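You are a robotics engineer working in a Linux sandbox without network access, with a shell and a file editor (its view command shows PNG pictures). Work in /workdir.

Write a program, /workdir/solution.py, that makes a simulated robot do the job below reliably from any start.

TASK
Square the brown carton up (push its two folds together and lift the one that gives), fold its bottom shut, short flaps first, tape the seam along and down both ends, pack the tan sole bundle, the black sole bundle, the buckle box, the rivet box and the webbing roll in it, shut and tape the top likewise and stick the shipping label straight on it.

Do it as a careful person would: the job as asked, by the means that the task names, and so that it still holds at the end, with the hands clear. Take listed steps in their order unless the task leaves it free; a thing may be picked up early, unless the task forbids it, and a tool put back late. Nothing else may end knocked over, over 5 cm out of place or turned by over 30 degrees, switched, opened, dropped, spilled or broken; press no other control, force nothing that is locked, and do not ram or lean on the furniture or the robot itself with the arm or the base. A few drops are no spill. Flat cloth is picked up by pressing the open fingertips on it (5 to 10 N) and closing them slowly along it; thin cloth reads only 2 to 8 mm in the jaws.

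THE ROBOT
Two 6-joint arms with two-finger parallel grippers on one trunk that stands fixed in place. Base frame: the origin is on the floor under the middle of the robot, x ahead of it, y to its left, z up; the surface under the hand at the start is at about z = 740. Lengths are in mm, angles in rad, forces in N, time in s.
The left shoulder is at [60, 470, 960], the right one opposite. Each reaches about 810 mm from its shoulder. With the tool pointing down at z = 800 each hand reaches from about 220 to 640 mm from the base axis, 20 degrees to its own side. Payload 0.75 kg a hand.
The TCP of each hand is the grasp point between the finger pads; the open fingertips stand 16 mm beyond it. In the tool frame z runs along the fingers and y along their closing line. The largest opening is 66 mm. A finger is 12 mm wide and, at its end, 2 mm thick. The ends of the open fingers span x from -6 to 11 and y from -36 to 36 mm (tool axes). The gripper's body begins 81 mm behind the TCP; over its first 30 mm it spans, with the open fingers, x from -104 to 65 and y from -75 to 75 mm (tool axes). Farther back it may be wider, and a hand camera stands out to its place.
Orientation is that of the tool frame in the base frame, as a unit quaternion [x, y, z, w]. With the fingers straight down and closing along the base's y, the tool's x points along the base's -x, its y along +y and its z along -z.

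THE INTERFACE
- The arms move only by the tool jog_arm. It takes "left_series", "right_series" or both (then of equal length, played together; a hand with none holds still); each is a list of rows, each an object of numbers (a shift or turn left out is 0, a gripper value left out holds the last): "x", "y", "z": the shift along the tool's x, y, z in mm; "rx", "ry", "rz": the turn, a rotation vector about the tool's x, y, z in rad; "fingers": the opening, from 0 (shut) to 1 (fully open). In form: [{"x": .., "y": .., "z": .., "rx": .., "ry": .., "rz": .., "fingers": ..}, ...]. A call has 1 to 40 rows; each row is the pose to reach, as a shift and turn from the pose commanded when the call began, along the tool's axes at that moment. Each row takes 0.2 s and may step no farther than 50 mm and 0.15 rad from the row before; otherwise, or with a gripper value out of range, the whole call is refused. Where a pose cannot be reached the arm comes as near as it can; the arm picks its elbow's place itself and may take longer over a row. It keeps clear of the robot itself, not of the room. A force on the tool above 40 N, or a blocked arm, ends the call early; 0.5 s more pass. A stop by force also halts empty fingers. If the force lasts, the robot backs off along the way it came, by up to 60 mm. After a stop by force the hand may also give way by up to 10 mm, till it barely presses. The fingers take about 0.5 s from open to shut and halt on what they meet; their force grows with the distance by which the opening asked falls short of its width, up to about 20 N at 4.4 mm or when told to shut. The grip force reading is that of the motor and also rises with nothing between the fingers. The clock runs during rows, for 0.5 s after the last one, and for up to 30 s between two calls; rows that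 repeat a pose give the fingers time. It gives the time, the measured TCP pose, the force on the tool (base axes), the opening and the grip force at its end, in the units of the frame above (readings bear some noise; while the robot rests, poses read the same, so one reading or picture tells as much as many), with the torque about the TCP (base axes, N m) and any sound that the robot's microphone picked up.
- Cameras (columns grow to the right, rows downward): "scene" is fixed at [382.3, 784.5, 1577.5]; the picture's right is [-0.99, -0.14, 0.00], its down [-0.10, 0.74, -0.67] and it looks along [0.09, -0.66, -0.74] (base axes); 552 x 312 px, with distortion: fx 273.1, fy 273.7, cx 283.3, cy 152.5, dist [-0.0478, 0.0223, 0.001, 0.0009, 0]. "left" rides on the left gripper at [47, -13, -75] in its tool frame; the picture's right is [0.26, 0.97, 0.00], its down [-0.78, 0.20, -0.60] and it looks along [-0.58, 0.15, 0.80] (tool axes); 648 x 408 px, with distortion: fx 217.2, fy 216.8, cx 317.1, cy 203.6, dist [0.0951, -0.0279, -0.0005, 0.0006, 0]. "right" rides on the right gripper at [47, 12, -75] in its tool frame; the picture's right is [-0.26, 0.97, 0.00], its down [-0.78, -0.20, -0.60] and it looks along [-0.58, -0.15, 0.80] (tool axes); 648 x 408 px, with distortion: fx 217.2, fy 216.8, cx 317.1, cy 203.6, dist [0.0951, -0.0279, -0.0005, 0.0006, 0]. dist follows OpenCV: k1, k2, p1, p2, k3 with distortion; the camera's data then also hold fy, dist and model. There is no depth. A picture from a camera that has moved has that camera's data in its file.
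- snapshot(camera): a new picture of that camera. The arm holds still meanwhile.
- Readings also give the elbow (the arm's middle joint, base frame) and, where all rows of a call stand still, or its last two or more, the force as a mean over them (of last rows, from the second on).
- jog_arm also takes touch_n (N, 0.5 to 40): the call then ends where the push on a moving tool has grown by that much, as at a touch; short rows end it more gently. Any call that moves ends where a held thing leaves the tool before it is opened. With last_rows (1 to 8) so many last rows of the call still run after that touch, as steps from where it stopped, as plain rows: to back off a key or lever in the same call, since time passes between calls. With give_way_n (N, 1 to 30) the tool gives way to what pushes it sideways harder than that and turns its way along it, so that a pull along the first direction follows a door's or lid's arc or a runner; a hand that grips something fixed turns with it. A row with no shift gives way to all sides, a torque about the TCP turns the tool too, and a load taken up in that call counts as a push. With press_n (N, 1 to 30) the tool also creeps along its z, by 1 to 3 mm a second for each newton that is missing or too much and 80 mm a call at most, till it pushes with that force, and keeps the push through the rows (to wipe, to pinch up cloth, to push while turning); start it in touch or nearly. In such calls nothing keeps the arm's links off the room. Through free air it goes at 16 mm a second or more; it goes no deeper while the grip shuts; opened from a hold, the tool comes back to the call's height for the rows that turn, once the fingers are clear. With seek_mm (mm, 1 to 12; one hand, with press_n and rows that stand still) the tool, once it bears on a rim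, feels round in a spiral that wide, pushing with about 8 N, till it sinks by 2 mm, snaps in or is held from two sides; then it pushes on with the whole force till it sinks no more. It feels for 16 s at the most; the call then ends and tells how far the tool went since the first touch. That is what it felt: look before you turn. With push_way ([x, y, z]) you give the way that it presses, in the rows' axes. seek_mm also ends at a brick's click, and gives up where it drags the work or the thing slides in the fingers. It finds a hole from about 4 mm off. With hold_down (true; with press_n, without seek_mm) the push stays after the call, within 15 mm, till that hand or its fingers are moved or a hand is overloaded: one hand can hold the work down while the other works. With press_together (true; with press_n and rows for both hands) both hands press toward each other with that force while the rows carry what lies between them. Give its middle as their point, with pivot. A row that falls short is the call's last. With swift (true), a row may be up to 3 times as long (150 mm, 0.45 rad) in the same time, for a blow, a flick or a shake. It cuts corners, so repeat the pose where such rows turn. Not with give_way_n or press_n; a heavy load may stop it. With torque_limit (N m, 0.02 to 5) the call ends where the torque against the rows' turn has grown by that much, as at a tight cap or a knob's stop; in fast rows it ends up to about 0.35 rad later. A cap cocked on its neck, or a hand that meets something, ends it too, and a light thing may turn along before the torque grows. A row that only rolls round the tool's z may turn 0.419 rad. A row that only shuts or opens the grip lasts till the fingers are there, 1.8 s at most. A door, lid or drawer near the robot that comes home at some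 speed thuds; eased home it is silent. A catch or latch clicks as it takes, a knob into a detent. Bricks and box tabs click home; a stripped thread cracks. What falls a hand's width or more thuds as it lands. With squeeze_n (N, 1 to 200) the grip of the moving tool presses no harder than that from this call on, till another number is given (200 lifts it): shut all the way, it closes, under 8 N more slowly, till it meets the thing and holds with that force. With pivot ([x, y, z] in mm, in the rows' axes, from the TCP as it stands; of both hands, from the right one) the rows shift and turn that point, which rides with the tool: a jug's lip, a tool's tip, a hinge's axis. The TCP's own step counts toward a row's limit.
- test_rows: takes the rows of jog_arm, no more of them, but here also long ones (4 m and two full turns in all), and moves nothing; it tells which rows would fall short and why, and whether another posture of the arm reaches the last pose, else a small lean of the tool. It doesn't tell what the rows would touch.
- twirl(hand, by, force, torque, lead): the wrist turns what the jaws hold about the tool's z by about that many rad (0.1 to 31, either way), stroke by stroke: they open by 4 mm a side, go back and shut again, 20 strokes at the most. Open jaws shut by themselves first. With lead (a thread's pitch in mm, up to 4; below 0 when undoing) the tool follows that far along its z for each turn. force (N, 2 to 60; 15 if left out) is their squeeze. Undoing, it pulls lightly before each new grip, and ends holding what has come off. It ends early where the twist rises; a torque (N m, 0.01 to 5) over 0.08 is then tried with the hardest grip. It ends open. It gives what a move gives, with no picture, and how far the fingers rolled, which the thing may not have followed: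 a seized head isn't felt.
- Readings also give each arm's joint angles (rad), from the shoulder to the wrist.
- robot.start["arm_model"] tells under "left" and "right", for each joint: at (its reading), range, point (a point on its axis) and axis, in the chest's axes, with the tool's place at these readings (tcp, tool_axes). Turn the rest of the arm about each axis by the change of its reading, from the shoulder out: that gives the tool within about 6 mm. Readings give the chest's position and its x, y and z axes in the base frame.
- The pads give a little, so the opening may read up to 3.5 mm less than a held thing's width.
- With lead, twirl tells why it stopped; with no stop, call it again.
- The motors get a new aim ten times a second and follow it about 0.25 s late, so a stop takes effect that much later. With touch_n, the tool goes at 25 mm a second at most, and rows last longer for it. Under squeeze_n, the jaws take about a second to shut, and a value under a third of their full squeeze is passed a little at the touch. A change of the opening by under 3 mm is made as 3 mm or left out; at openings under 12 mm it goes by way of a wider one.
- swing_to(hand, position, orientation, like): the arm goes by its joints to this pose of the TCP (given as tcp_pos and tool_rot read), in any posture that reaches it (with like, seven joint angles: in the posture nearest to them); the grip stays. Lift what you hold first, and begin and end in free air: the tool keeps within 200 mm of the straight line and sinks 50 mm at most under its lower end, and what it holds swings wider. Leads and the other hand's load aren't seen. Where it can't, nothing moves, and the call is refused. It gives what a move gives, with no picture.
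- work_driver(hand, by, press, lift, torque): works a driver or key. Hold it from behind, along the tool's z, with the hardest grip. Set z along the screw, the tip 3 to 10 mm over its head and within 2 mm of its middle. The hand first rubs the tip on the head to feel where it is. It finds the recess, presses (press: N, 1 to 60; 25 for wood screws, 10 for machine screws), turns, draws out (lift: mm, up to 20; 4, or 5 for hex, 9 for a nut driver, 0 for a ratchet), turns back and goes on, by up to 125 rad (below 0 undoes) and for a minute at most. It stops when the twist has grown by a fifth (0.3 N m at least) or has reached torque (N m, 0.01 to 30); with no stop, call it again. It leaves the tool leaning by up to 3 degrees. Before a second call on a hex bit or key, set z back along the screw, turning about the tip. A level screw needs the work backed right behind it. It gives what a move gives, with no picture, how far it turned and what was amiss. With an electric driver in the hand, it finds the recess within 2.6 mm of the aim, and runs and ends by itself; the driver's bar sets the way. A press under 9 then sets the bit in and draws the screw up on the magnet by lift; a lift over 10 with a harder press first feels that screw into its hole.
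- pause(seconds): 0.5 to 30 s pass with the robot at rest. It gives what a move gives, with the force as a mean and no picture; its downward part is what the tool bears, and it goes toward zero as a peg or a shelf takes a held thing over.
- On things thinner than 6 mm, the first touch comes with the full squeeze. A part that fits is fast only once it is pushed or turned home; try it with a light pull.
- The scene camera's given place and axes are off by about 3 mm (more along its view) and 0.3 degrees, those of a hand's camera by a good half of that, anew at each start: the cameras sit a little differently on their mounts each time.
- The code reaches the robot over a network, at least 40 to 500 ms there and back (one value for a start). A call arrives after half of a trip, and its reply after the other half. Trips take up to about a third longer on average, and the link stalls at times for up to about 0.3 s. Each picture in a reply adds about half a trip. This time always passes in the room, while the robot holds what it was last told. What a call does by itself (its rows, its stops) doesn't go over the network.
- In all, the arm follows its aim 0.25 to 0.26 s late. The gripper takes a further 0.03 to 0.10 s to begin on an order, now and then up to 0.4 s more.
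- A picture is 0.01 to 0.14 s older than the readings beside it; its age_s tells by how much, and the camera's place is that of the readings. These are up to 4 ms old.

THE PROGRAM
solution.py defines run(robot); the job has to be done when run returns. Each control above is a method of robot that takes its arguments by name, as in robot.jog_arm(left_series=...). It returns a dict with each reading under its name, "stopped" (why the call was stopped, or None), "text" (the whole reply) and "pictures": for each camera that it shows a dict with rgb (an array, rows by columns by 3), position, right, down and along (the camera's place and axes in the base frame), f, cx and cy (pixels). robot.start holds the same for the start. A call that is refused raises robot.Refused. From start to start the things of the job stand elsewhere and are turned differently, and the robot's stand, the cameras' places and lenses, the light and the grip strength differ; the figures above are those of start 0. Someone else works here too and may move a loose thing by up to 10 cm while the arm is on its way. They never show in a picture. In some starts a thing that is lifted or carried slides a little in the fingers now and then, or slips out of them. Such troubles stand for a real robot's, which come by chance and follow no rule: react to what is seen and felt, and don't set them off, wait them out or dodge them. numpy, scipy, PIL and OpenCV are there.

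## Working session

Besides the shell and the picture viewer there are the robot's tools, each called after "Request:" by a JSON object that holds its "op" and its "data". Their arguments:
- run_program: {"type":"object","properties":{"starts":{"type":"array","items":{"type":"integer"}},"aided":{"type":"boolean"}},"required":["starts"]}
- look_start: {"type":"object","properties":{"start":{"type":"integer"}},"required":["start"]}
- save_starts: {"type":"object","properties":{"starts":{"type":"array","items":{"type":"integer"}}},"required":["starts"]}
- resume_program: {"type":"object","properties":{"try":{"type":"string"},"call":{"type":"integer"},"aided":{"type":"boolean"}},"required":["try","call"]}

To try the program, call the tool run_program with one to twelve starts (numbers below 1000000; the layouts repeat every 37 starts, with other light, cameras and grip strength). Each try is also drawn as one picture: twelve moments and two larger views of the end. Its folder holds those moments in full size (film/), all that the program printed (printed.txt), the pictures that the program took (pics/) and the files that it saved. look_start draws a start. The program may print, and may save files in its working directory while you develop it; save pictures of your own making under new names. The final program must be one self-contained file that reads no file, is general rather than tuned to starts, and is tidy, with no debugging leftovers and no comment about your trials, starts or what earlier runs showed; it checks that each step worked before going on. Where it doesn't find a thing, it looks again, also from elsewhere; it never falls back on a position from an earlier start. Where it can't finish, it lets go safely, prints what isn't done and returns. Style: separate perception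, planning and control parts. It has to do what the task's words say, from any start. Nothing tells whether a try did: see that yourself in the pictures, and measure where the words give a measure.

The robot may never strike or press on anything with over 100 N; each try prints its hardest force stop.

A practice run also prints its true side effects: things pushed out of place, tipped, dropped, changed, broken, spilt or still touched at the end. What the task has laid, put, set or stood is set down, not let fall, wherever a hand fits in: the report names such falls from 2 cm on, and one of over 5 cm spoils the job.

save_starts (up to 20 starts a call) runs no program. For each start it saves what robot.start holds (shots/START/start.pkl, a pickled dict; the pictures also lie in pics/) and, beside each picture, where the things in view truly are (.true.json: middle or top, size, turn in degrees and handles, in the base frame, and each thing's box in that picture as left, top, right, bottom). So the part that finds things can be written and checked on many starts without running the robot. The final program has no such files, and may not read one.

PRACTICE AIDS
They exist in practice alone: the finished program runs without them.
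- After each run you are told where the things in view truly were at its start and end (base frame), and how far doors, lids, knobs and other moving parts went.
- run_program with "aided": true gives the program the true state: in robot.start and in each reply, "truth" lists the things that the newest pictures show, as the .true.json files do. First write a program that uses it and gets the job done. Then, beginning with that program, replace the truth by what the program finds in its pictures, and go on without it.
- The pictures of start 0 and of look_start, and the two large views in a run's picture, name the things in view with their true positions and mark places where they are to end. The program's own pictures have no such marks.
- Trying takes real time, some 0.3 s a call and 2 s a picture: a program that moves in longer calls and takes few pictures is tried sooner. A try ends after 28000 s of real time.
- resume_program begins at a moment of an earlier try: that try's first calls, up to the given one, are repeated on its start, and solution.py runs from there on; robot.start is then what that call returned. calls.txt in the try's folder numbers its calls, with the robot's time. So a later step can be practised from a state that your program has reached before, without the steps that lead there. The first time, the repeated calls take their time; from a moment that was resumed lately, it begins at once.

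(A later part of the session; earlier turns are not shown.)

```bash
cd /workdir && cat src/dev.py && cat b.sh && cat rb.sh && wc -l src/*.py
```

```text
import pickle, os, sys, copy, time, traceback
np.set_printoptions(precision=1, suppress=True, linewidth=250)
RESUME, MOCK, AID, UNTIL, main = None, False, False, 99, None
T0 = time.time()
def log(*a):
    line = f'{spy.n:4d} {spy.t:4.0f}s {(time.time() - T0) / 60:4.1f}m ' + ' '.join(map(str, a))
    if MOCK == 2: print(line)
    open('log.txt', 'a').write(line + '\n')
def say(*a):
    log(*a)
    if MOCK != 2: print(spy.n, *a)
class Spy:
    """dev proxy: counts calls, logs replies and state"""
    def __init__(s, robot):
        s.r = robot; s.Refused = robot.Refused; s.start = robot.start; s.n = 0; s.t = 0; s.truth = {}; s.log = []; s.rig = None; s.now = {}; s.tag = ''; s.shear = 2.0; s.inhand = {}
    def see(s, r, name):
        s.now = {t['name']: t for t in r.get('truth', [])}; s.t = r.get('t', s.t)
        held = [{'gun': 'red tape gun', 'label': 'shipping label'}.get(a.holds, a.holds) for a in s.rig.arms.values()] if s.rig else []
        for n, t in s.now.items():
            if n in s.truth and n not in held and not n.startswith('brown') and 'centre' in t and not (s.rig.bench and n in s.rig.bench.packed):
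                d = np.subtract(t['centre'], s.truth[n]['centre'])
                if np.linalg.norm(d) > 4: log('   MOVED', n, d, t['centre'], t['yaw'], t['tilt'])
        for h, a in s.rig.arms.items() if s.rig and 'left_joint angles' in r else ():
            t = s.now.get({'gun': 'red tape gun'}.get(a.holds, a.holds))
            if not a.holds: s.inhand.pop(h, None)
            elif t:
                U = inv(forward(h, np.delete(r[h + '_joint angles'], 2) + a.offset)); p = place(U, t['centre'])
                if h not in s.inhand or np.linalg.norm(p - s.inhand[h]) > 5 and not a.push.any(): log('   INHAND', a.holds, (p - place(a.held, (-141, 50, 0) if a.holds == 'gun' else (0, 0, GOODS[a.holds][2] / 2))).round(), 'tilt', t['tilt'], 'w', r[h + '_grip_width']); s.inhand[h] = p
        s.truth.update(s.now)
        if MOCK: return
        pics = r.get('pictures', {})
        for c, p in pics.items(): cv2.imwrite(f'p{s.n:03d}_{c}.png', np.ascontiguousarray(p['rgb'][:, :, ::-1]))
        e = {k: v for k, v in r.items() if k != 'pictures'}
        e['cams'] = {c: {k: v for k, v in p.items() if k != 'rgb'} for c, p in pics.items()}
        s.log.append(dict(n=s.n, name=name, tag=s.tag, reply=e, state=state() if s.rig and (pics or name != 'snapshot') else None))
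        extra = [l for l in r.get('text', '').split('\n') if not l.startswith(('t:', 'left_', 'right_', 'chest', 'left joints', 'right joints', 'taken'))]
        extra = [l for l in extra if l and not (l.startswith('stops so far') and not r['stopped'])]
        if extra and name != 'start': log('   !!', ' / '.join(extra)[:230])
    def __getattr__(s, name):
        def call(**kw):
            r = getattr(s.r, name)(**kw); s.n += 1; s.see(r, name); return r
        return call
def plain(c): return (type(c).__name__, c.x, c.y, c.yaw, c.shear, c.legs, dict(c.flaps))
def unplain(p): return globals()[p[0]](*p[1:])
def state():
    b = g.bench and dict(g.bench.__dict__, views=None, seen_at=None, carton=plain(g.bench.carton), last_seen=plain(g.bench.last_seen))
    return copy.deepcopy(dict(bench=b, arms={h: a.__dict__ for h, a in g.arms.items()}, eyes={k: v for k, v in g.eyes.__dict__.items() if k != 'arms'}, stands=STANDS))
def restore(g, st):
    for h, d in st['arms'].items(): g.arms[h].__dict__.update(copy.deepcopy(d))
    g.eyes.__dict__.update(st['eyes']); STANDS.update(st['stands'])
    if st['bench']:
        g.bench = object.__new__(Bench); g.bench.__dict__.update(copy.deepcopy(st['bench']), carton=unplain(st['bench']['carton']), last_seen=unplain(st['bench']['last_seen']))
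def mark(name):
    if not MOCK: pickle.dump(dict(n=spy.n, state=state(), truth=spy.truth, step=spy.step), open(f'mark_{name}.pkl', 'wb')); pickle.dump(spy.log, open('log.pkl', 'wb'))
def show(*sides, tag=''):
    log(tag, *[f'{h[0]} tip{tip_of(a.pose).round().astype(int)} lag{a.lag.round().astype(int)} F{a.force.round().astype(int)} w{a.width:.0f}' for h in sides for a in [g.arms[h]]])
def ang(T=None):
    for n, t in (spy.now if T is None else T).items():
        if n.endswith(('left wall', 'right wall')): return t['now']
        if n.endswith('back wall'): return 180 - t['now']
    return -1
def tcarton(T=None):
    """true carton frame from truth entries"""
    T = spy.now if T is None else T
    a = ang(T)
    if a < 0: a = spy.shear
    spy.shear = a
    fl = {(n.split()[3], n.split()[2]): t['now'] for n, t in T.items() if n.endswith('flap')}
    pl = carton_plates(a, fl); A, B, U, V = [], [], [], []
    ys = dict(front=(0, 1, 0), left=(0, -cos(a), sin(a)), back=(0, -1, 0), right=(0, cos(a), -sin(a)))
    for n, t in T.items():
        w = n.split()
        if n == 'brown carton': A.append(pl['front'].mean(0)); B.append(t['centre'])
        elif n.endswith('wall') and w[0] == 'brown': A.append(pl[w[2]].mean(0)); B.append(t['centre']); U.append((-1, 0, 0)); V.append(t['axis'])
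        elif n.endswith('flap'): A.append(pl[w[3], w[2]].mean(0)); B.append(t['centre']); U.append(vec(*ys[w[2]]) * (1 if w[3] == 'bottom' else -1)); V.append(t['axis'])
    if len(A) < 2: return None
    A, B = np.array(A), np.array(B, float)
    M = (B - B.mean(0)).T @ (A - A.mean(0)) + 3000 * np.array(V).T @ np.array(U)
    u, _, vt = np.linalg.svd(M); Rm = u @ np.diag([1, 1, np.linalg.det(u @ vt)]) @ vt
    return frame(Rm, B.mean(0) - Rm @ A.mean(0))
def tbox(T=None):
    """carton from truth"""
    C = tcarton(T)
    if C is None: return None
    a = spy.shear; m = place(C, tube_middle(a)); up = 'bottom' if C[2, 0] < 0 else 'top'
    if abs(C[2, 0]) < 0.7: c = Tube(*C[:2, 3], heading(C), a); c.tilt = np.degrees(np.arccos(min(1, C[2, 2]))); c.up = C[2, 3] - 740; return c
    fl = {n.split()[2]: t['now'] for n, t in spy.truth.items() if n.endswith(up + ' flap')}
    yaw = np.degrees(np.arctan2(C[1, 1], C[0, 1])); fl = {**dict.fromkeys(WALLS, 0.0), **fl}
    if up == 'top': fl = dict(fl, front=fl['back'], back=fl['front']); a = 180 - a
    if abs(wrap(yaw - 70)) > 90: yaw = wrap(yaw + 180); fl = dict(front=fl['back'], back=fl['front'], left=fl['right'], right=fl['left'])
    c = Carton(m[0], m[1], yaw, a, up == 'bottom', fl); c.tilt = np.degrees(np.arccos(min(1, abs(C[2, 0])))); c.up = m[2] - c.middle[2]; return c
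def tell(c):
    if c is None: return '-'
    return (f"{'T' if isinstance(c, Tube) else 'L' if c.legs else 'U'} {c.x:.0f},{c.y:.0f} h{c.yaw:.1f} sh{c.shear:.0f} " + ('' if isinstance(c, Tube) else ' '.join(f'{k[0]}{c.flaps[k]:.0f}' for k in WALLS))
            + (f' tilt{c.tilt:.0f} up{c.up:.0f}' if hasattr(c, 'tilt') and (c.tilt > 1.5 or abs(c.up) > 2) else ''))
def tthing(n, T=None):
    t = (spy.truth if T is None else T).get({'gun': 'red tape gun', 'label': 'shipping label'}.get(n, n))
    if t is None: return None
    if n == 'gun': return level(*t['centre'][:2], t['yaw'], 778) @ shift(141, -50, 0)
    return level(*t['centre'][:2], t['yaw'] + 90, t['centre'][2] - (GOODS[n][2] / 2 if n in GOODS else 0))
def off(n, A):
    B = tthing(n)
    if A is None or B is None: return 'none' if A is None else f'{A[:3, 3].round()} {heading(A):.0f}'
    at = (-141, 50, 0) if n == 'gun' else (0, 0, 0)
    return np.r_[place(A, at) - place(B, at), 0 if 'roll' in n else wrap(heading(A) - heading(B), 180)].round().astype(int).tolist()
def pg():
    """believed and true roller place in the rim frame"""
    L, b = g.arms['left'], g.bench.carton
    U = L.pose @ L.held; t = spy.now.get('red tape gun'); B = inv(b.rim) @ U
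    s = f'   roller {B[:3,3].round()} lean {np.degrees(np.arctan2(-B[0,0],-B[2,0])):.0f} lag{(inv(b.rim)[:3,:3]@(U[:3,3]-(L.goal@L.held)[:3,3])).round()} F{(inv(b.rim)[:3,:3]@L.force).round()} w{L.width:.1f}'
    c = tbox()
    if t and c:
        c0, h = (place(inv(c.rim), p) for p in (t['centre'], t['handles'][0])); d = h - c0; l = np.degrees(np.arctan2(d[0], d[2]) - np.arctan2(18, 93))
        s += f" TRUE {(c0-gun_at(0,0,l)[:3,:3]@(-141,50,0)).round()} lean {l:.0f} {tell(c)}"
    log(s)
def wrapped(name, before=None, after=None, owner=None):
    f = getattr(owner, name) if owner else globals()[name]
    def w(*a, **k):
        if before: before(*a, **k)
        r = f(*a, **k)
        if after:
            r2 = after(r, *a, **k); r = r if r2 is None else r2
        return r
    setattr(owner, name, w) if owner else globals().__setitem__(name, w)
def instrument():
    for n in ('shift_flat open_tube stand_carton bend fold_short_flap fold_long_flaps flip pick_up put_back put_in peel_label lay_label wipe_label recover look_for').split():
        def before(rig, *a, n=n, **k):
            spy.tag = n; mark(f'{spy.n}'); log('>', n, *[x if isinstance(x, (str, tuple)) else tell(x) for x in a if isinstance(x, (str, tuple, Carton))])
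        wrapped(n, before, lambda r, *a, **k: None if MOCK else log('  done', tell(tbox())))
    wrapped('plan_flip', None, lambda r, b, c, goal: log('   flip to', tell(goal), r[1], f'{r[2]:.2f}'))
    wrapped('choose_hand', None, lambda r, o, poses, obst, w, what: log('   grip', r[0], r[1][1][:3, 2].round(2), r[1][1][:3, 3].round(), r[1][1][:3, 0].round(1), f'ease {ease(r[0], poses(r[1]), obst, w):.2f}'))
    wrapped('plan_long_flaps', None, lambda r, *a: log('   longs', r[0], [round(np.degrees(np.arcsin(abs(G[1, 2])))) for G in r[1].values()], r[3]))
    for n in ('choose_both',):
        wrapped(n, None, lambda r, *a, **k: log('   chose', str(r if isinstance(r, dict) else r[0])[:110]) if 'array' not in str(r if isinstance(r, dict) else r[0]) else None)
    if MOCK: return
    def found(r, views, expected):
        t = tbox(); log(f'  SEEN {tell(r[0])} ({r[1]:.2f}) TRUE {tell(t)}')
        if t and AID:
            c = r[0]; e = [np.hypot(c.x - t.x, c.y - t.y) / 8, abs(wrap(c.yaw - t.yaw)) / 4, abs(c.shear - t.shear) / 8] + [abs(c.flaps[k] - t.flaps[k]) / 8 for k in LONG] + [(c.flaps[k] > 50) != (t.flaps[k] > 50) for k in SHORT]
            if max(e) >= 1 or r[1] <= 0.55 or type(c) != type(t) or c.legs != t.legs: say('AIDED carton'); return t, 1.0
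    wrapped('find_carton', None, found)
    def refined(r, views, n, T, *a):
        log('  refine', n, off(n, r), 'from', off(n, T))
    wrapped('refine', None, refined)
    wrapped('card_share', None, lambda r, view, c: log(f'   share {view.camera} {r:.2f}', tell(tbox()) if view.camera == 'scene' else ''))
    wrapped('tape_contrasts', None, lambda r, *a: log('   tape', ' '.join(f'{v:.1f}' for v in r)))
    wrapped('roll', None, lambda *a, **k: pg(), Taping)
    wrapped('grip', None, lambda r, rig, *a, **k: show(*[h for h in SIDE if h in k], tag='   grip'), Rig)
    wrapped('wait', None, lambda r, rig, *a: show(*SIDE, tag='   held ' + tell(tbox())), Rig)
    def calibrated(r, rig, *a):
        t = tbox(spy.truth); F = r['flat'] @ shift(y=80)
        log('  cal', *[f'{n[:5]}{off(n, T)}' for n, T in r.items() if n in BELONGS['left'] + BELONGS['right']], f'flat {F[:2,3]} {heading(F):.1f} TRUE {tell(t)} edge {r["edge"][0,3]:.0f}')
    wrapped('calibrate', None, calibrated, Rig)
def run(robot):
    global g, spy
    spy = Spy(robot); g = Rig(spy); spy.step = 0; spy.see(robot.start, 'start'); spy.rig = g; instrument()
    if RESUME:
        m = pickle.load(open(f'/workdir/runs/{RESUME[0]}/mark_{RESUME[1]}.pkl', 'rb'))
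        restore(g, m['state']); spy.n, spy.step, spy.truth = m['n'], m['step'], dict(m['truth'], **({} if MOCK else spy.truth))
        if 'left_joint angles' not in g.reply: g.reply = dict(g.reply, t=-1)
    if MOCK: robot.adopt(g)
    try:
        if main: return main()
        for spy.step in range(spy.step, min(UNTIL, len(STEPS))):
            what, step = STEPS[spy.step]; log('==', spy.step, what); mark(f's{spy.step}')
            def logged(rig):
                try: step(rig)
                except Trouble as e:
                    log('TROUBLE', e, [f.name for f in traceback.extract_tb(sys.exc_info()[2]) if f.name not in ('w', 'logged', 'expect')]); print(spy.n, end=' '); raise
            if not carry_out(g, logged, 1 if MOCK else 4): say('GAVE UP', what); break
        else: say('finished')
        if g.bench and UNTIL > 20: carry_out(g, clear_hands)
    except Trouble as e: say('TROUBLE', e)
    finally:
        log('end'); mark('end')
def why(side, poses, obstacles, width, tips=0):
    for k, T in enumerate(poses):
        f = inverse(side, T); st = np.linalg.norm(T[:3, 3] - HAND * T[:3, 2] - shoulder(side))
        boxes = obstacles[k] if isinstance(obstacles[0], list) else obstacles; P = hand_points(T, width, tips)
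        gs = [gap(P, [b]) for b in boxes]; j = int(np.argmin(gs)); i = int(np.argmin([gap(p[None], [boxes[j]]) for p in P]))
        print(f'  {side[0]}{k} st{st:.0f}', np.degrees(f[0]).round() if f else None, f'gap {gs[j]:.0f} box{j}', boxes[j].mean(0).round(), 'hand pt', place(inv(T), P[i]).round())
def explain():
    """print why the options of the last failed choice fail"""
    f = best_of; fails = []
    def w(side, options, poses_of, obstacles, width, tips=0.0):
        r = f(side, options, poses_of, obstacles, width, tips)
        if r[0] is None:
            o = max(options, key=lambda o: ease(side, poses_of(o), obstacles, width, tips, -9))
            fails.append((spy.n, ease(side, poses_of(o), obstacles, width, tips, -9), str(o)[:60].replace('\n', ''), side, poses_of(o), obstacles, width, tips))
        return r
    globals()['best_of'] = w
    def tell_why(*a):
        for side in SIDE:
            last = [x for x in fails if x[0] == fails[-1][0] and x[3] == side]
            if last: x = max(last, key=lambda x: x[1]); print(' option', x[2]); why(*x[3:])
    wrapped('recover', tell_why)
#!/bin/bash
# build dev solution: parts + dev + stdin
cd /workdir; cat > exp.py; cat src/kin.py $(ls src/percept.py src/plan.py 2>/dev/null) src/control.py $(ls src/job.py 2>/dev/null) src/dev.py exp.py > solution.py
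#!/bin/bash
cd /workdir; cat src/kin.py src/percept.py src/plan.py src/control.py src/job.py src/dev.py exp.py > solution.py
   248 src/control.py
   198 src/dev.py
    94 src/dev0.py
   134 src/dev_old.py
   807 src/job.py
   199 src/kin.py
   743 src/percept.py
   503 src/plan.py
  2926 total
```

```bash
cd /workdir && cat src/kin.py
```

```text
from contextlib import suppress
from copy import copy

import cv2
import numpy as np
from scipy.spatial.transform import Rotation

# ======================================================================
# Geometry.  Poses are 4 x 4 matrices in mm; angles are degrees, except joint angles.
# ======================================================================

SIDE = {'left': 1.0, 'right': -1.0}
OTHER = {'left': 'right', 'right': 'left'}
UPPER_ARM, FOREARM, HAND, ELBOW_OFFSET, REACH = 305.8, 300.0, 199.7, 0.1965, 596.0
TIP = 16.0
JOINT_RANGE = np.array([[-3.054, 3.054], [-1.815, 1.221], [0.035, 3.106],
                        [-3.054, 3.054], [-1.832, 2.199], [-3.054, 3.054]])


class Trouble(Exception):
    """A step cannot be carried out or did not work."""


def expect(condition, complaint):
    if not condition:
        raise Trouble(complaint)


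def vec(*values):
    return np.array(values, float)


def unit(v):
    return np.asarray(v, float) / np.linalg.norm(v)


def cos(degrees):
    return np.cos(np.radians(degrees))


def sin(degrees):
    return np.sin(np.radians(degrees))


def wrap(angle, period=360.0):
    return (angle + period / 2) % period - period / 2


def shift(x=0.0, y=0.0, z=0.0):
    T = np.eye(4)
    T[:3, 3] = x, y, z
    return T


def spin(axis, degrees):
    T = np.eye(4)
    a, b = (axis + 1) % 3, (axis + 2) % 3
    T[a, a] = T[b, b] = cos(degrees)
    T[b, a] = sin(degrees)
    T[a, b] = -T[b, a]
    return T


def rx(degrees):
    return spin(0, degrees)


def ry(degrees):
    return spin(1, degrees)


def rz(degrees):
    return spin(2, degrees)


def frame(R, p):
    T = np.eye(4)
    T[:3, :3], T[:3, 3] = R, p
    return T


def inv(T):
    return frame(T[:3, :3].T, -T[:3, :3].T @ T[:3, 3])


def place(T, points):
    return np.asarray(points, float) @ T[:3, :3].T + T[:3, 3]


def nudge(six):
    """The pose for a shift and a rotation vector."""
    return frame(cv2.Rodrigues(np.array(six[3:], float))[0], six[:3])


def as_six(T):
    return np.r_[T[:3, 3], Rotation.from_matrix(T[:3, :3]).as_rotvec()]


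def heading(T):
    return float(np.degrees(np.arctan2(T[1, 0], T[0, 0])))


def turned(T, degrees):
    """A pose turned about the vertical through its origin."""
    return frame(rz(degrees)[:3, :3] @ T[:3, :3], T[:3, 3])


def tool(point, fingers, camera, back=TIP):
    """The tool pose with the fingertips at a point, pointing along `fingers`, camera side towards `camera`."""
    z = unit(fingers)
    x = unit(np.asarray(camera, float) - z * np.dot(camera, z))
    return frame(np.column_stack([x, np.cross(z, x), z]), np.asarray(point, float) - back * z)


def tip_of(T):
    return T[:3, 3] + TIP * T[:3, 2]


def stand(side, error=np.zeros(5)):
    """An arm's frame at its shoulder, given how far it is shifted and tilted from the place that the readings assume."""
    return shift(60, 470 * SIDE[side], 960) @ shift(*error[:3]) @ rx(error[3]) @ ry(error[4])


STANDS = {side: stand(side) for side in SIDE}


def shoulder(side):
    return STANDS[side][:3, 3]


def chain(side, q, base=None):
    """Frames of the upper arm, forearm, rolled forearm and tool for six joint angles."""
    s, d = -SIDE[side], np.degrees(q)
    upper = (STANDS[side] if base is None else base) @ rz(s * d[0]) @ ry(d[1] + np.degrees(ELBOW_OFFSET))
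    fore = upper @ shift(z=UPPER_ARM) @ ry(d[2] - np.degrees(ELBOW_OFFSET))
    wrist = fore @ shift(z=FOREARM) @ rz(s * d[3])
    return upper, fore, wrist, wrist @ ry(d[4]) @ rz(s * d[5]) @ shift(z=HAND)


def forward(side, q, base=None):
    return chain(side, q, base)[3]


def inverse(side, T):
    """Both wrist solutions (elbow up) for a tool pose; none when it is out of reach."""
    s, T = -SIDE[side], inv(STANDS[side]) @ T
    w = T[:3, 3] - T[:3, 2] * HAND
    reach = np.linalg.norm(w)
    if not 120 < reach < REACH:
        return []
    c = (reach ** 2 - UPPER_ARM ** 2 - FOREARM ** 2) / (2 * UPPER_ARM * FOREARM)
    bend = np.arccos(c)
    upper = np.arctan2(np.hypot(w[0], w[1]), w[2]) - np.arctan2(FOREARM * np.sin(bend), UPPER_ARM + FOREARM * c)
    waist = np.arctan2(w[1], w[0])
    M = (rz(np.degrees(waist)) @ ry(np.degrees(upper + bend))).T @ frame(T[:3, :3], 0)
    pitch = np.arccos(np.clip(M[2, 2], -1, 1))
    return [vec(s * waist, upper - ELBOW_OFFSET, bend + ELBOW_OFFSET, s * np.arctan2(k * M[1, 2], k * M[0, 2]),
                k * pitch, s * np.arctan2(k * M[2, 1], -k * M[2, 0])) for k in (1, -1)]


def nearest_posture(side, T, q):
    """The joint angles for a pose that follow on from q without a jump, or None."""
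    found = [q + wrap(a - q, 2 * np.pi) for a in inverse(side, T)]
    return min(found, key=lambda a: np.abs(a - q).sum()) if found else None


def joint_margin(q):
    return float(min((q - JOINT_RANGE[:, 0]).min(), (JOINT_RANGE[:, 1] - q).min()))


def posture(side, T):
    """The joint angles for a pose with the wrist bent the usual way."""
    found = inverse(side, T)
    if not found or joint_margin(found[0]) < 0.03:
        raise Trouble(f'the {side} arm cannot reach {np.round(T[:3, 3])}')
    return found[0]


def joint_axes(side, q):
    """Axis and a point of each joint, the link frames, for six joint angles."""
    upper, fore, wrist, hand = links = chain(side, q)
    s = -SIDE[side]
    axes = np.array([vec(0, 0, s), upper[:3, 1], upper[:3, 1], s * fore[:3, 2], wrist[:3, 1], s * hand[:3, 2]])
    return axes, np.array([T[:3, 3] for T in (upper, upper, fore, wrist, wrist, wrist)]), links


def gravity_levers(side, q):
    """For each joint, the gravity torque of a unit lever along the upper arm, forearm, tool z and tool x."""
    axes, _, (upper, fore, _, hand) = joint_axes(side, q)
    along = np.array([upper[:3, 2], fore[:3, 2], hand[:3, 2], hand[:3, 0]])
    levers = axes @ np.cross(along, vec(0, 0, -1)).T
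    levers[2:, 0] = levers[3:, 1] = 0
    return levers


def between(A, B, share, about=TIP):
    """A pose part of the way from A to B, with the point `about` mm beyond the TCP going straight."""
    A, B = A @ shift(z=about), B @ shift(z=about)
    return A @ nudge(as_six(inv(A) @ B) * share) @ shift(z=-about)
```

```bash
cd /workdir && sed -i 's/^import pickle, os, sys, copy, time, traceback/import pickle, os, sys, time, traceback\nfrom copy import deepcopy/; s/copy\.deepcopy/deepcopy/g' src/dev.py && grep -n "deepcopy\|import" src/dev.py | cut -c1-120; grep -n "copy" mock.py vlib.py | head; cat src/control.py
```

```text
3:import pickle, os, sys, time, traceback
4:from copy import deepcopy
50:    return deepcopy(dict(bench=b, arms={h: a.__dict__ for h, a in g.arms.items()}, eyes={k: v for k, v in g.eyes.__di
52:    for h, d in st['arms'].items(): g.arms[h].__dict__.update(deepcopy(d))
55:        g.bench = object.__new__(Bench); g.bench.__dict__.update(deepcopy(st['bench']), carton=unplain(st['bench']['c
vlib.py:23:    im=np.clip(v.rgb,0,255).astype(np.uint8)[:,:,::-1].copy(); im[v.hidden>0]=im[v.hidden>0]//2+np.uint8([40,0,0])
vlib.py:42:    im=np.clip(v.sample(v.rgb,p),0,255).astype(np.uint8)[:,:,::-1].copy()


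# ======================================================================
# Control: soft arms made to follow poses
# ======================================================================

FRICTION_BAND = vec(0.005, 0.010, 0.008, 0.003, 0.0023, 0.005)
SAG = np.array([[0, 0, 0, 0], [0.0165, 0.010, 0.0024, 0], [0, 0.0098, 0.0022, 0],
                [0, 0, 0.009, 0], [0, 0, 0.005, 0], [0, 0, 0, 0]])
COMPLIANCE = vec(0.0105, 0.0035, 0.003, 0.022, 0.0125, 0.012)
LOADS = {'gun': (4.0, (-130, 45, 0)), 'label': (0.0, (0, 0, 0))}
ROW_TIME, ROW_SHIFT, ROW_TURN, LONGEST_SHIFT, LONGEST_TURN = 0.2, 32.0, 0.10, 46.0, 0.14


def in_steps(ways, step, turn, least=1, about=TIP):
    """Equally long lists of poses, filled in alike so that no step is longer than given."""
    filled = {side: way[:1] for side, way in ways.items()}
    for k in range(len(next(iter(ways.values()))) - 1):
        gaps = np.array([as_six(inv(way[k]) @ way[k + 1]) for way in ways.values()])
        count = max(least, int(np.ceil(max(np.linalg.norm(gaps[:, :3], axis=1).max() / step,
                                           np.linalg.norm(gaps[:, 3:], axis=1).max() / turn))))
        for side, way in ways.items():
            filled[side] += [between(way[k], way[k + 1], i / count, about) for i in range(1, count + 1)]
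    return filled


def row(change, fingers):
    values = dict(zip(('x', 'y', 'z', 'rx', 'ry', 'rz'), as_six(change).tolist()))
    return values if fingers is None else {**values, 'fingers': float(np.clip(fingers / 66.0, 0, 1))}


class Arm:
    """One arm: turns wanted tool poses into commands that allow for sag and joint friction."""

    def __init__(self, side, reading):
        self.side = side
        self.offset = np.zeros(6)
        self.bias = np.zeros(6)
        self.way = np.zeros(6)
        self.push = np.zeros(3)
        self.goal = None
        self.carry()
        self.read(reading)
        self.rejoin()

    def read(self, reading):
        self.q = np.delete(reading[self.side + '_joint angles'], 2)
        self.force = np.array(reading[self.side + '_wrist_force'])
        self.width = reading[self.side + '_grip_width']

    def sag(self, q):
        """How far the joints yield to gravity, to the load and to the push that the hand is to give."""
        axes, points, links = joint_axes(self.side, q)
        torque = (np.cross(axes, place(links[3], self.push_at) - points) @ self.push
                  + np.cross(axes, place(links[3], self.weight_at) - points)[:, 2] * self.weight) / 1000
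        return (SAG * gravity_levers(self.side, q)).sum(1) - COMPLIANCE * torque

    @property
    def pose(self):
        """Where the tool is believed to be."""
        return forward(self.side, self.q + self.offset)

    @property
    def lag(self):
        """How far the fingertips are from where they were sent."""
        return tip_of(self.pose) - tip_of(self.goal)

    def boxes(self):
        """Boxes round the arm and what it holds."""
        return (hand_boxes(self.pose, self.width) + limb_solids(self.side, self.q)[:2]
                + [place(self.pose, box) for box in self.load])

    def carry(self, name=None, held=np.eye(4)):
        """Tell what the hand has taken where it is now, and that thing's pose in the tool's frame."""
        self.holds, self.held, self.taken_at = name, held, self.goal
        self.weight, middle = LOADS.get(name, (1.5 * bool(name), (0, 0, 18)))
        self.weight_at, self.push_at = place(held, middle), held[:3, 3] if name == 'gun' else vec(0, 0, TIP)

    @property
    def load(self):
        return boxes_of(self.holds, self.held) if self.holds else []

    def rejoin(self, command=None):
        """Take the present place as the goal, as after a stop."""
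        self.goal, self.q_goal = self.pose, self.q.copy()
        self.command = forward(self.side, self.aim(self.q)) if command is None else command
        self.push = np.zeros(3)

    def aim(self, q):
        """The joint command that brings the readings to q."""
        return q - self.sag(q) + FRICTION_BAND * self.way + self.bias

    def postures(self, poses):
        """The joint readings to aim for along a list of poses."""
        q, found = self.q_goal + self.offset, []
        for T in poses:
            after = nearest_posture(self.side, T, q)
            if after is None or joint_margin(after) < 0.03 or np.abs(after - q).max() > 0.9:
                raise Trouble(f'the {self.side} arm cannot reach {np.round(T[:3, 3])}')
            q = after
            found.append(q - self.offset)
        return found

    def commands(self, poses, pushes):
        """The poses to command, beginning with the present command, for the hand to pass through these."""
        found = [self.command]
        for T, q, self.push in zip(poses, self.postures(poses), pushes):
            self.way = np.clip(self.way + (q - self.q_goal) / 0.0015, -1, 1)
            self.goal, self.q_goal, self.command = T, q, forward(self.side, self.aim(q))
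            found.append(self.command)
        return found

    def correct(self, offset, base):
        """From now on take the joints to stand this much beyond their readings, and the shoulder to be at `base`."""
        self.command = base @ inv(STANDS[self.side]) @ self.command
        self.offset, STANDS[self.side] = offset, base
        self.goal = forward(self.side, self.q_goal + offset)

    def learn(self, gain):
        """Fold the error left after a move through free air into later commands."""
        self.bias += gain * np.clip(self.q_goal - self.q, -0.05, 0.05) * (np.abs(self.way) == 1)
        self.q_goal = self.q.copy()


class Rig:
    """Both arms and the cameras."""

    def __init__(self, robot):
        self.robot = robot
        self.arms = {side: Arm(side, robot.start) for side in SIDE}
        self.eyes = Eyes(self.arms)
        self.reply = robot.start
        self.bench = None
        self.set_down, self.again = {}, False

    def take(self, reply):
        self.reply = reply
        for arm in self.arms.values():
            arm.read(reply)

    def look(self, camera):
        return self.eyes.view(camera, self.robot.snapshot(camera=camera)['pictures'][camera])

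    def calibrate(self, views, things, reaches):
        """Fit the errors of the arms and cameras to views of some things; returns the poses of those."""
        things = self.eyes.calibrate(views, things, reaches)
        for side, arm in self.arms.items():
            error = self.eyes.errors[side]
            arm.correct(np.radians(error[Eyes.JOINTS]), stand(side, error[Eyes.STAND]))
        return things

    def play(self, tracks, fingers=None, push=None, **options):
        """Run equally long lists of poses, one row each.

        `push` gives, for a hand, the force that it is to exert by the last row, or one for each row."""
        fingers = fingers if isinstance(fingers, dict) else dict.fromkeys(tracks, fingers)
        for side, track in tracks.items():
            self.arms[side].postures(track)
        ways = {}
        for side, track in tracks.items():
            arm = self.arms[side]
            wanted = np.array((push or {}).get(side, arm.push), float)
            ways[side] = arm.commands(track, wanted if wanted.ndim == 2 else np.linspace(arm.push, wanted, len(track) + 1)[1:])
        ways = in_steps(ways, LONGEST_SHIFT, LONGEST_TURN, about=0)
        for first in range(0, len(next(iter(ways.values()))) - 1, 40):
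            series = {side + '_series': [row(inv(way[first]) @ T, fingers.get(side)) for T in way[first + 1:first + 41]]
                      for side, way in ways.items()}
            try:
                self.take(self.robot.jog_arm(**series, **options))
            except self.robot.Refused as refusal:
                for side, way in ways.items():
                    self.arms[side].rejoin(way[first])
                raise Trouble(f'a move was refused: {refusal}')
            stopped = self.reply['stopped'] or ('short of its goal' if 'out of reach' in self.reply['text'] else None)
            if stopped:
                for side in tracks:
                    arm = self.arms[side]
                    arm.rejoin(forward(side, arm.q) if 'now the measured one' in self.reply['text'] else None)
                raise Trouble(f'a move was stopped: {stopped}')

    def move(self, left=None, right=None, speed=160.0, free=False, fingers=None, rows=1, push=None, **options):
        """Go through waypoints with one hand or both in step; `free` says that nothing is touched at the end."""
        ways = {side: way if isinstance(way, list) else [way]
                for side, way in (('left', left), ('right', right)) if way is not None}
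        count = max(len(way) for way in ways.values())
        ways = {side: [self.arms[side].goal] + way + way[-1:] * (count - len(way)) for side, way in ways.items()}
        step = min(ROW_SHIFT, speed * ROW_TIME)
        change = max([np.linalg.norm(force - self.arms[side].push) for side, force in (push or {}).items()], default=0)
        ways = in_steps(ways, step, min(ROW_TURN, step / 100), max(rows, int(change / count / 3) + 1))
        self.play({side: way[1:] for side, way in ways.items()}, fingers, push, **options)
        for side in ways if free else ():
            self.arms[side].learn(0.7)

    def go(self, side, way, **options):
        self.move(**{side: way}, **options)

    def travel(self, side, T, fingers=None):
        """Go round all that is known to a pose in free air."""
        arm, other = self.arms[side], self.arms[OTHER[side]]
        widths = arm.width, arm.width if fingers is None else fingers
        shapes = [thinned(np.concatenate([hand_points(np.eye(4), width)] + [skin(box, 12.0) for box in arm.load]), 12.0)
                  for width in widths]
        out, rest = route(side, arm.q_goal + arm.offset, posture(side, T), shapes, self.bench.obstacles() + other.boxes())
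        if abs(widths[0] - widths[1]) > 4 and len(out) > 2:
            self.follow(side, out)
            self.follow(side, rest, fingers)
        else:
            self.follow(side, out + rest[1:], fingers)
        arm.learn(0.7)

    def follow(self, side, way, fingers=None):
        """Pass through postures at an even pace."""
        poses = [forward(side, q) for q in way]
        steps = np.array([as_six(inv(A) @ B) for A, B in zip(poses, poses[1:])])
        rows = np.r_[0, np.cumsum(np.maximum(np.linalg.norm(steps[:, :3], axis=1) / ROW_SHIFT,
                                             np.linalg.norm(steps[:, 3:], axis=1) / ROW_TURN))]
        times = np.linspace(0, rows[-1], int(rows[-1]) + 2)[1:]
        track = [forward(side, q) for q in np.column_stack([np.interp(times, rows, joint) for joint in np.transpose(way)])]
        self.play({side: track}, fingers, {side: np.zeros((len(track), 3))})

    def settle(self, *sides):
        """Work off the remaining error of hands that hang free."""
        for _ in range(3):
            late = [side for side in sides if np.linalg.norm(self.arms[side].lag) > 1.5]
            if not late:
                break
            self.move(**{side: self.arms[side].goal for side in late}, free=True)

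    def rehearse(self, starts, ends, tolerance=1.0, speed=25.0):
        """Repeat a short approach through free air, correcting it each time, until it ends at the right height."""
        for _ in range(5):
            self.move(**{side: [starts[side], ends[side]] for side in ends}, speed=speed)
            if all(abs(self.arms[side].lag[2]) < tolerance for side in ends):
                break
            for side in ends:
                self.arms[side].learn(0.9)

    def wait(self, seconds):
        self.take(self.robot.pause(seconds=seconds))

    def grip(self, squeeze=200.0, **widths):
        """Open or shut hands and wait until the fingers have come to rest."""
        for _ in range(4):
            before = {side: self.arms[side].width for side in widths}
            self.take(self.robot.jog_arm(**{side + '_series': [row(np.eye(4), width)] * 2 for side, width in widths.items()},
                                         squeeze_n=squeeze))
            if all(min(abs(self.arms[side].width - value) for value in (before[side], widths[side] or -9)) < 1.5 for side in widths):
                break
```

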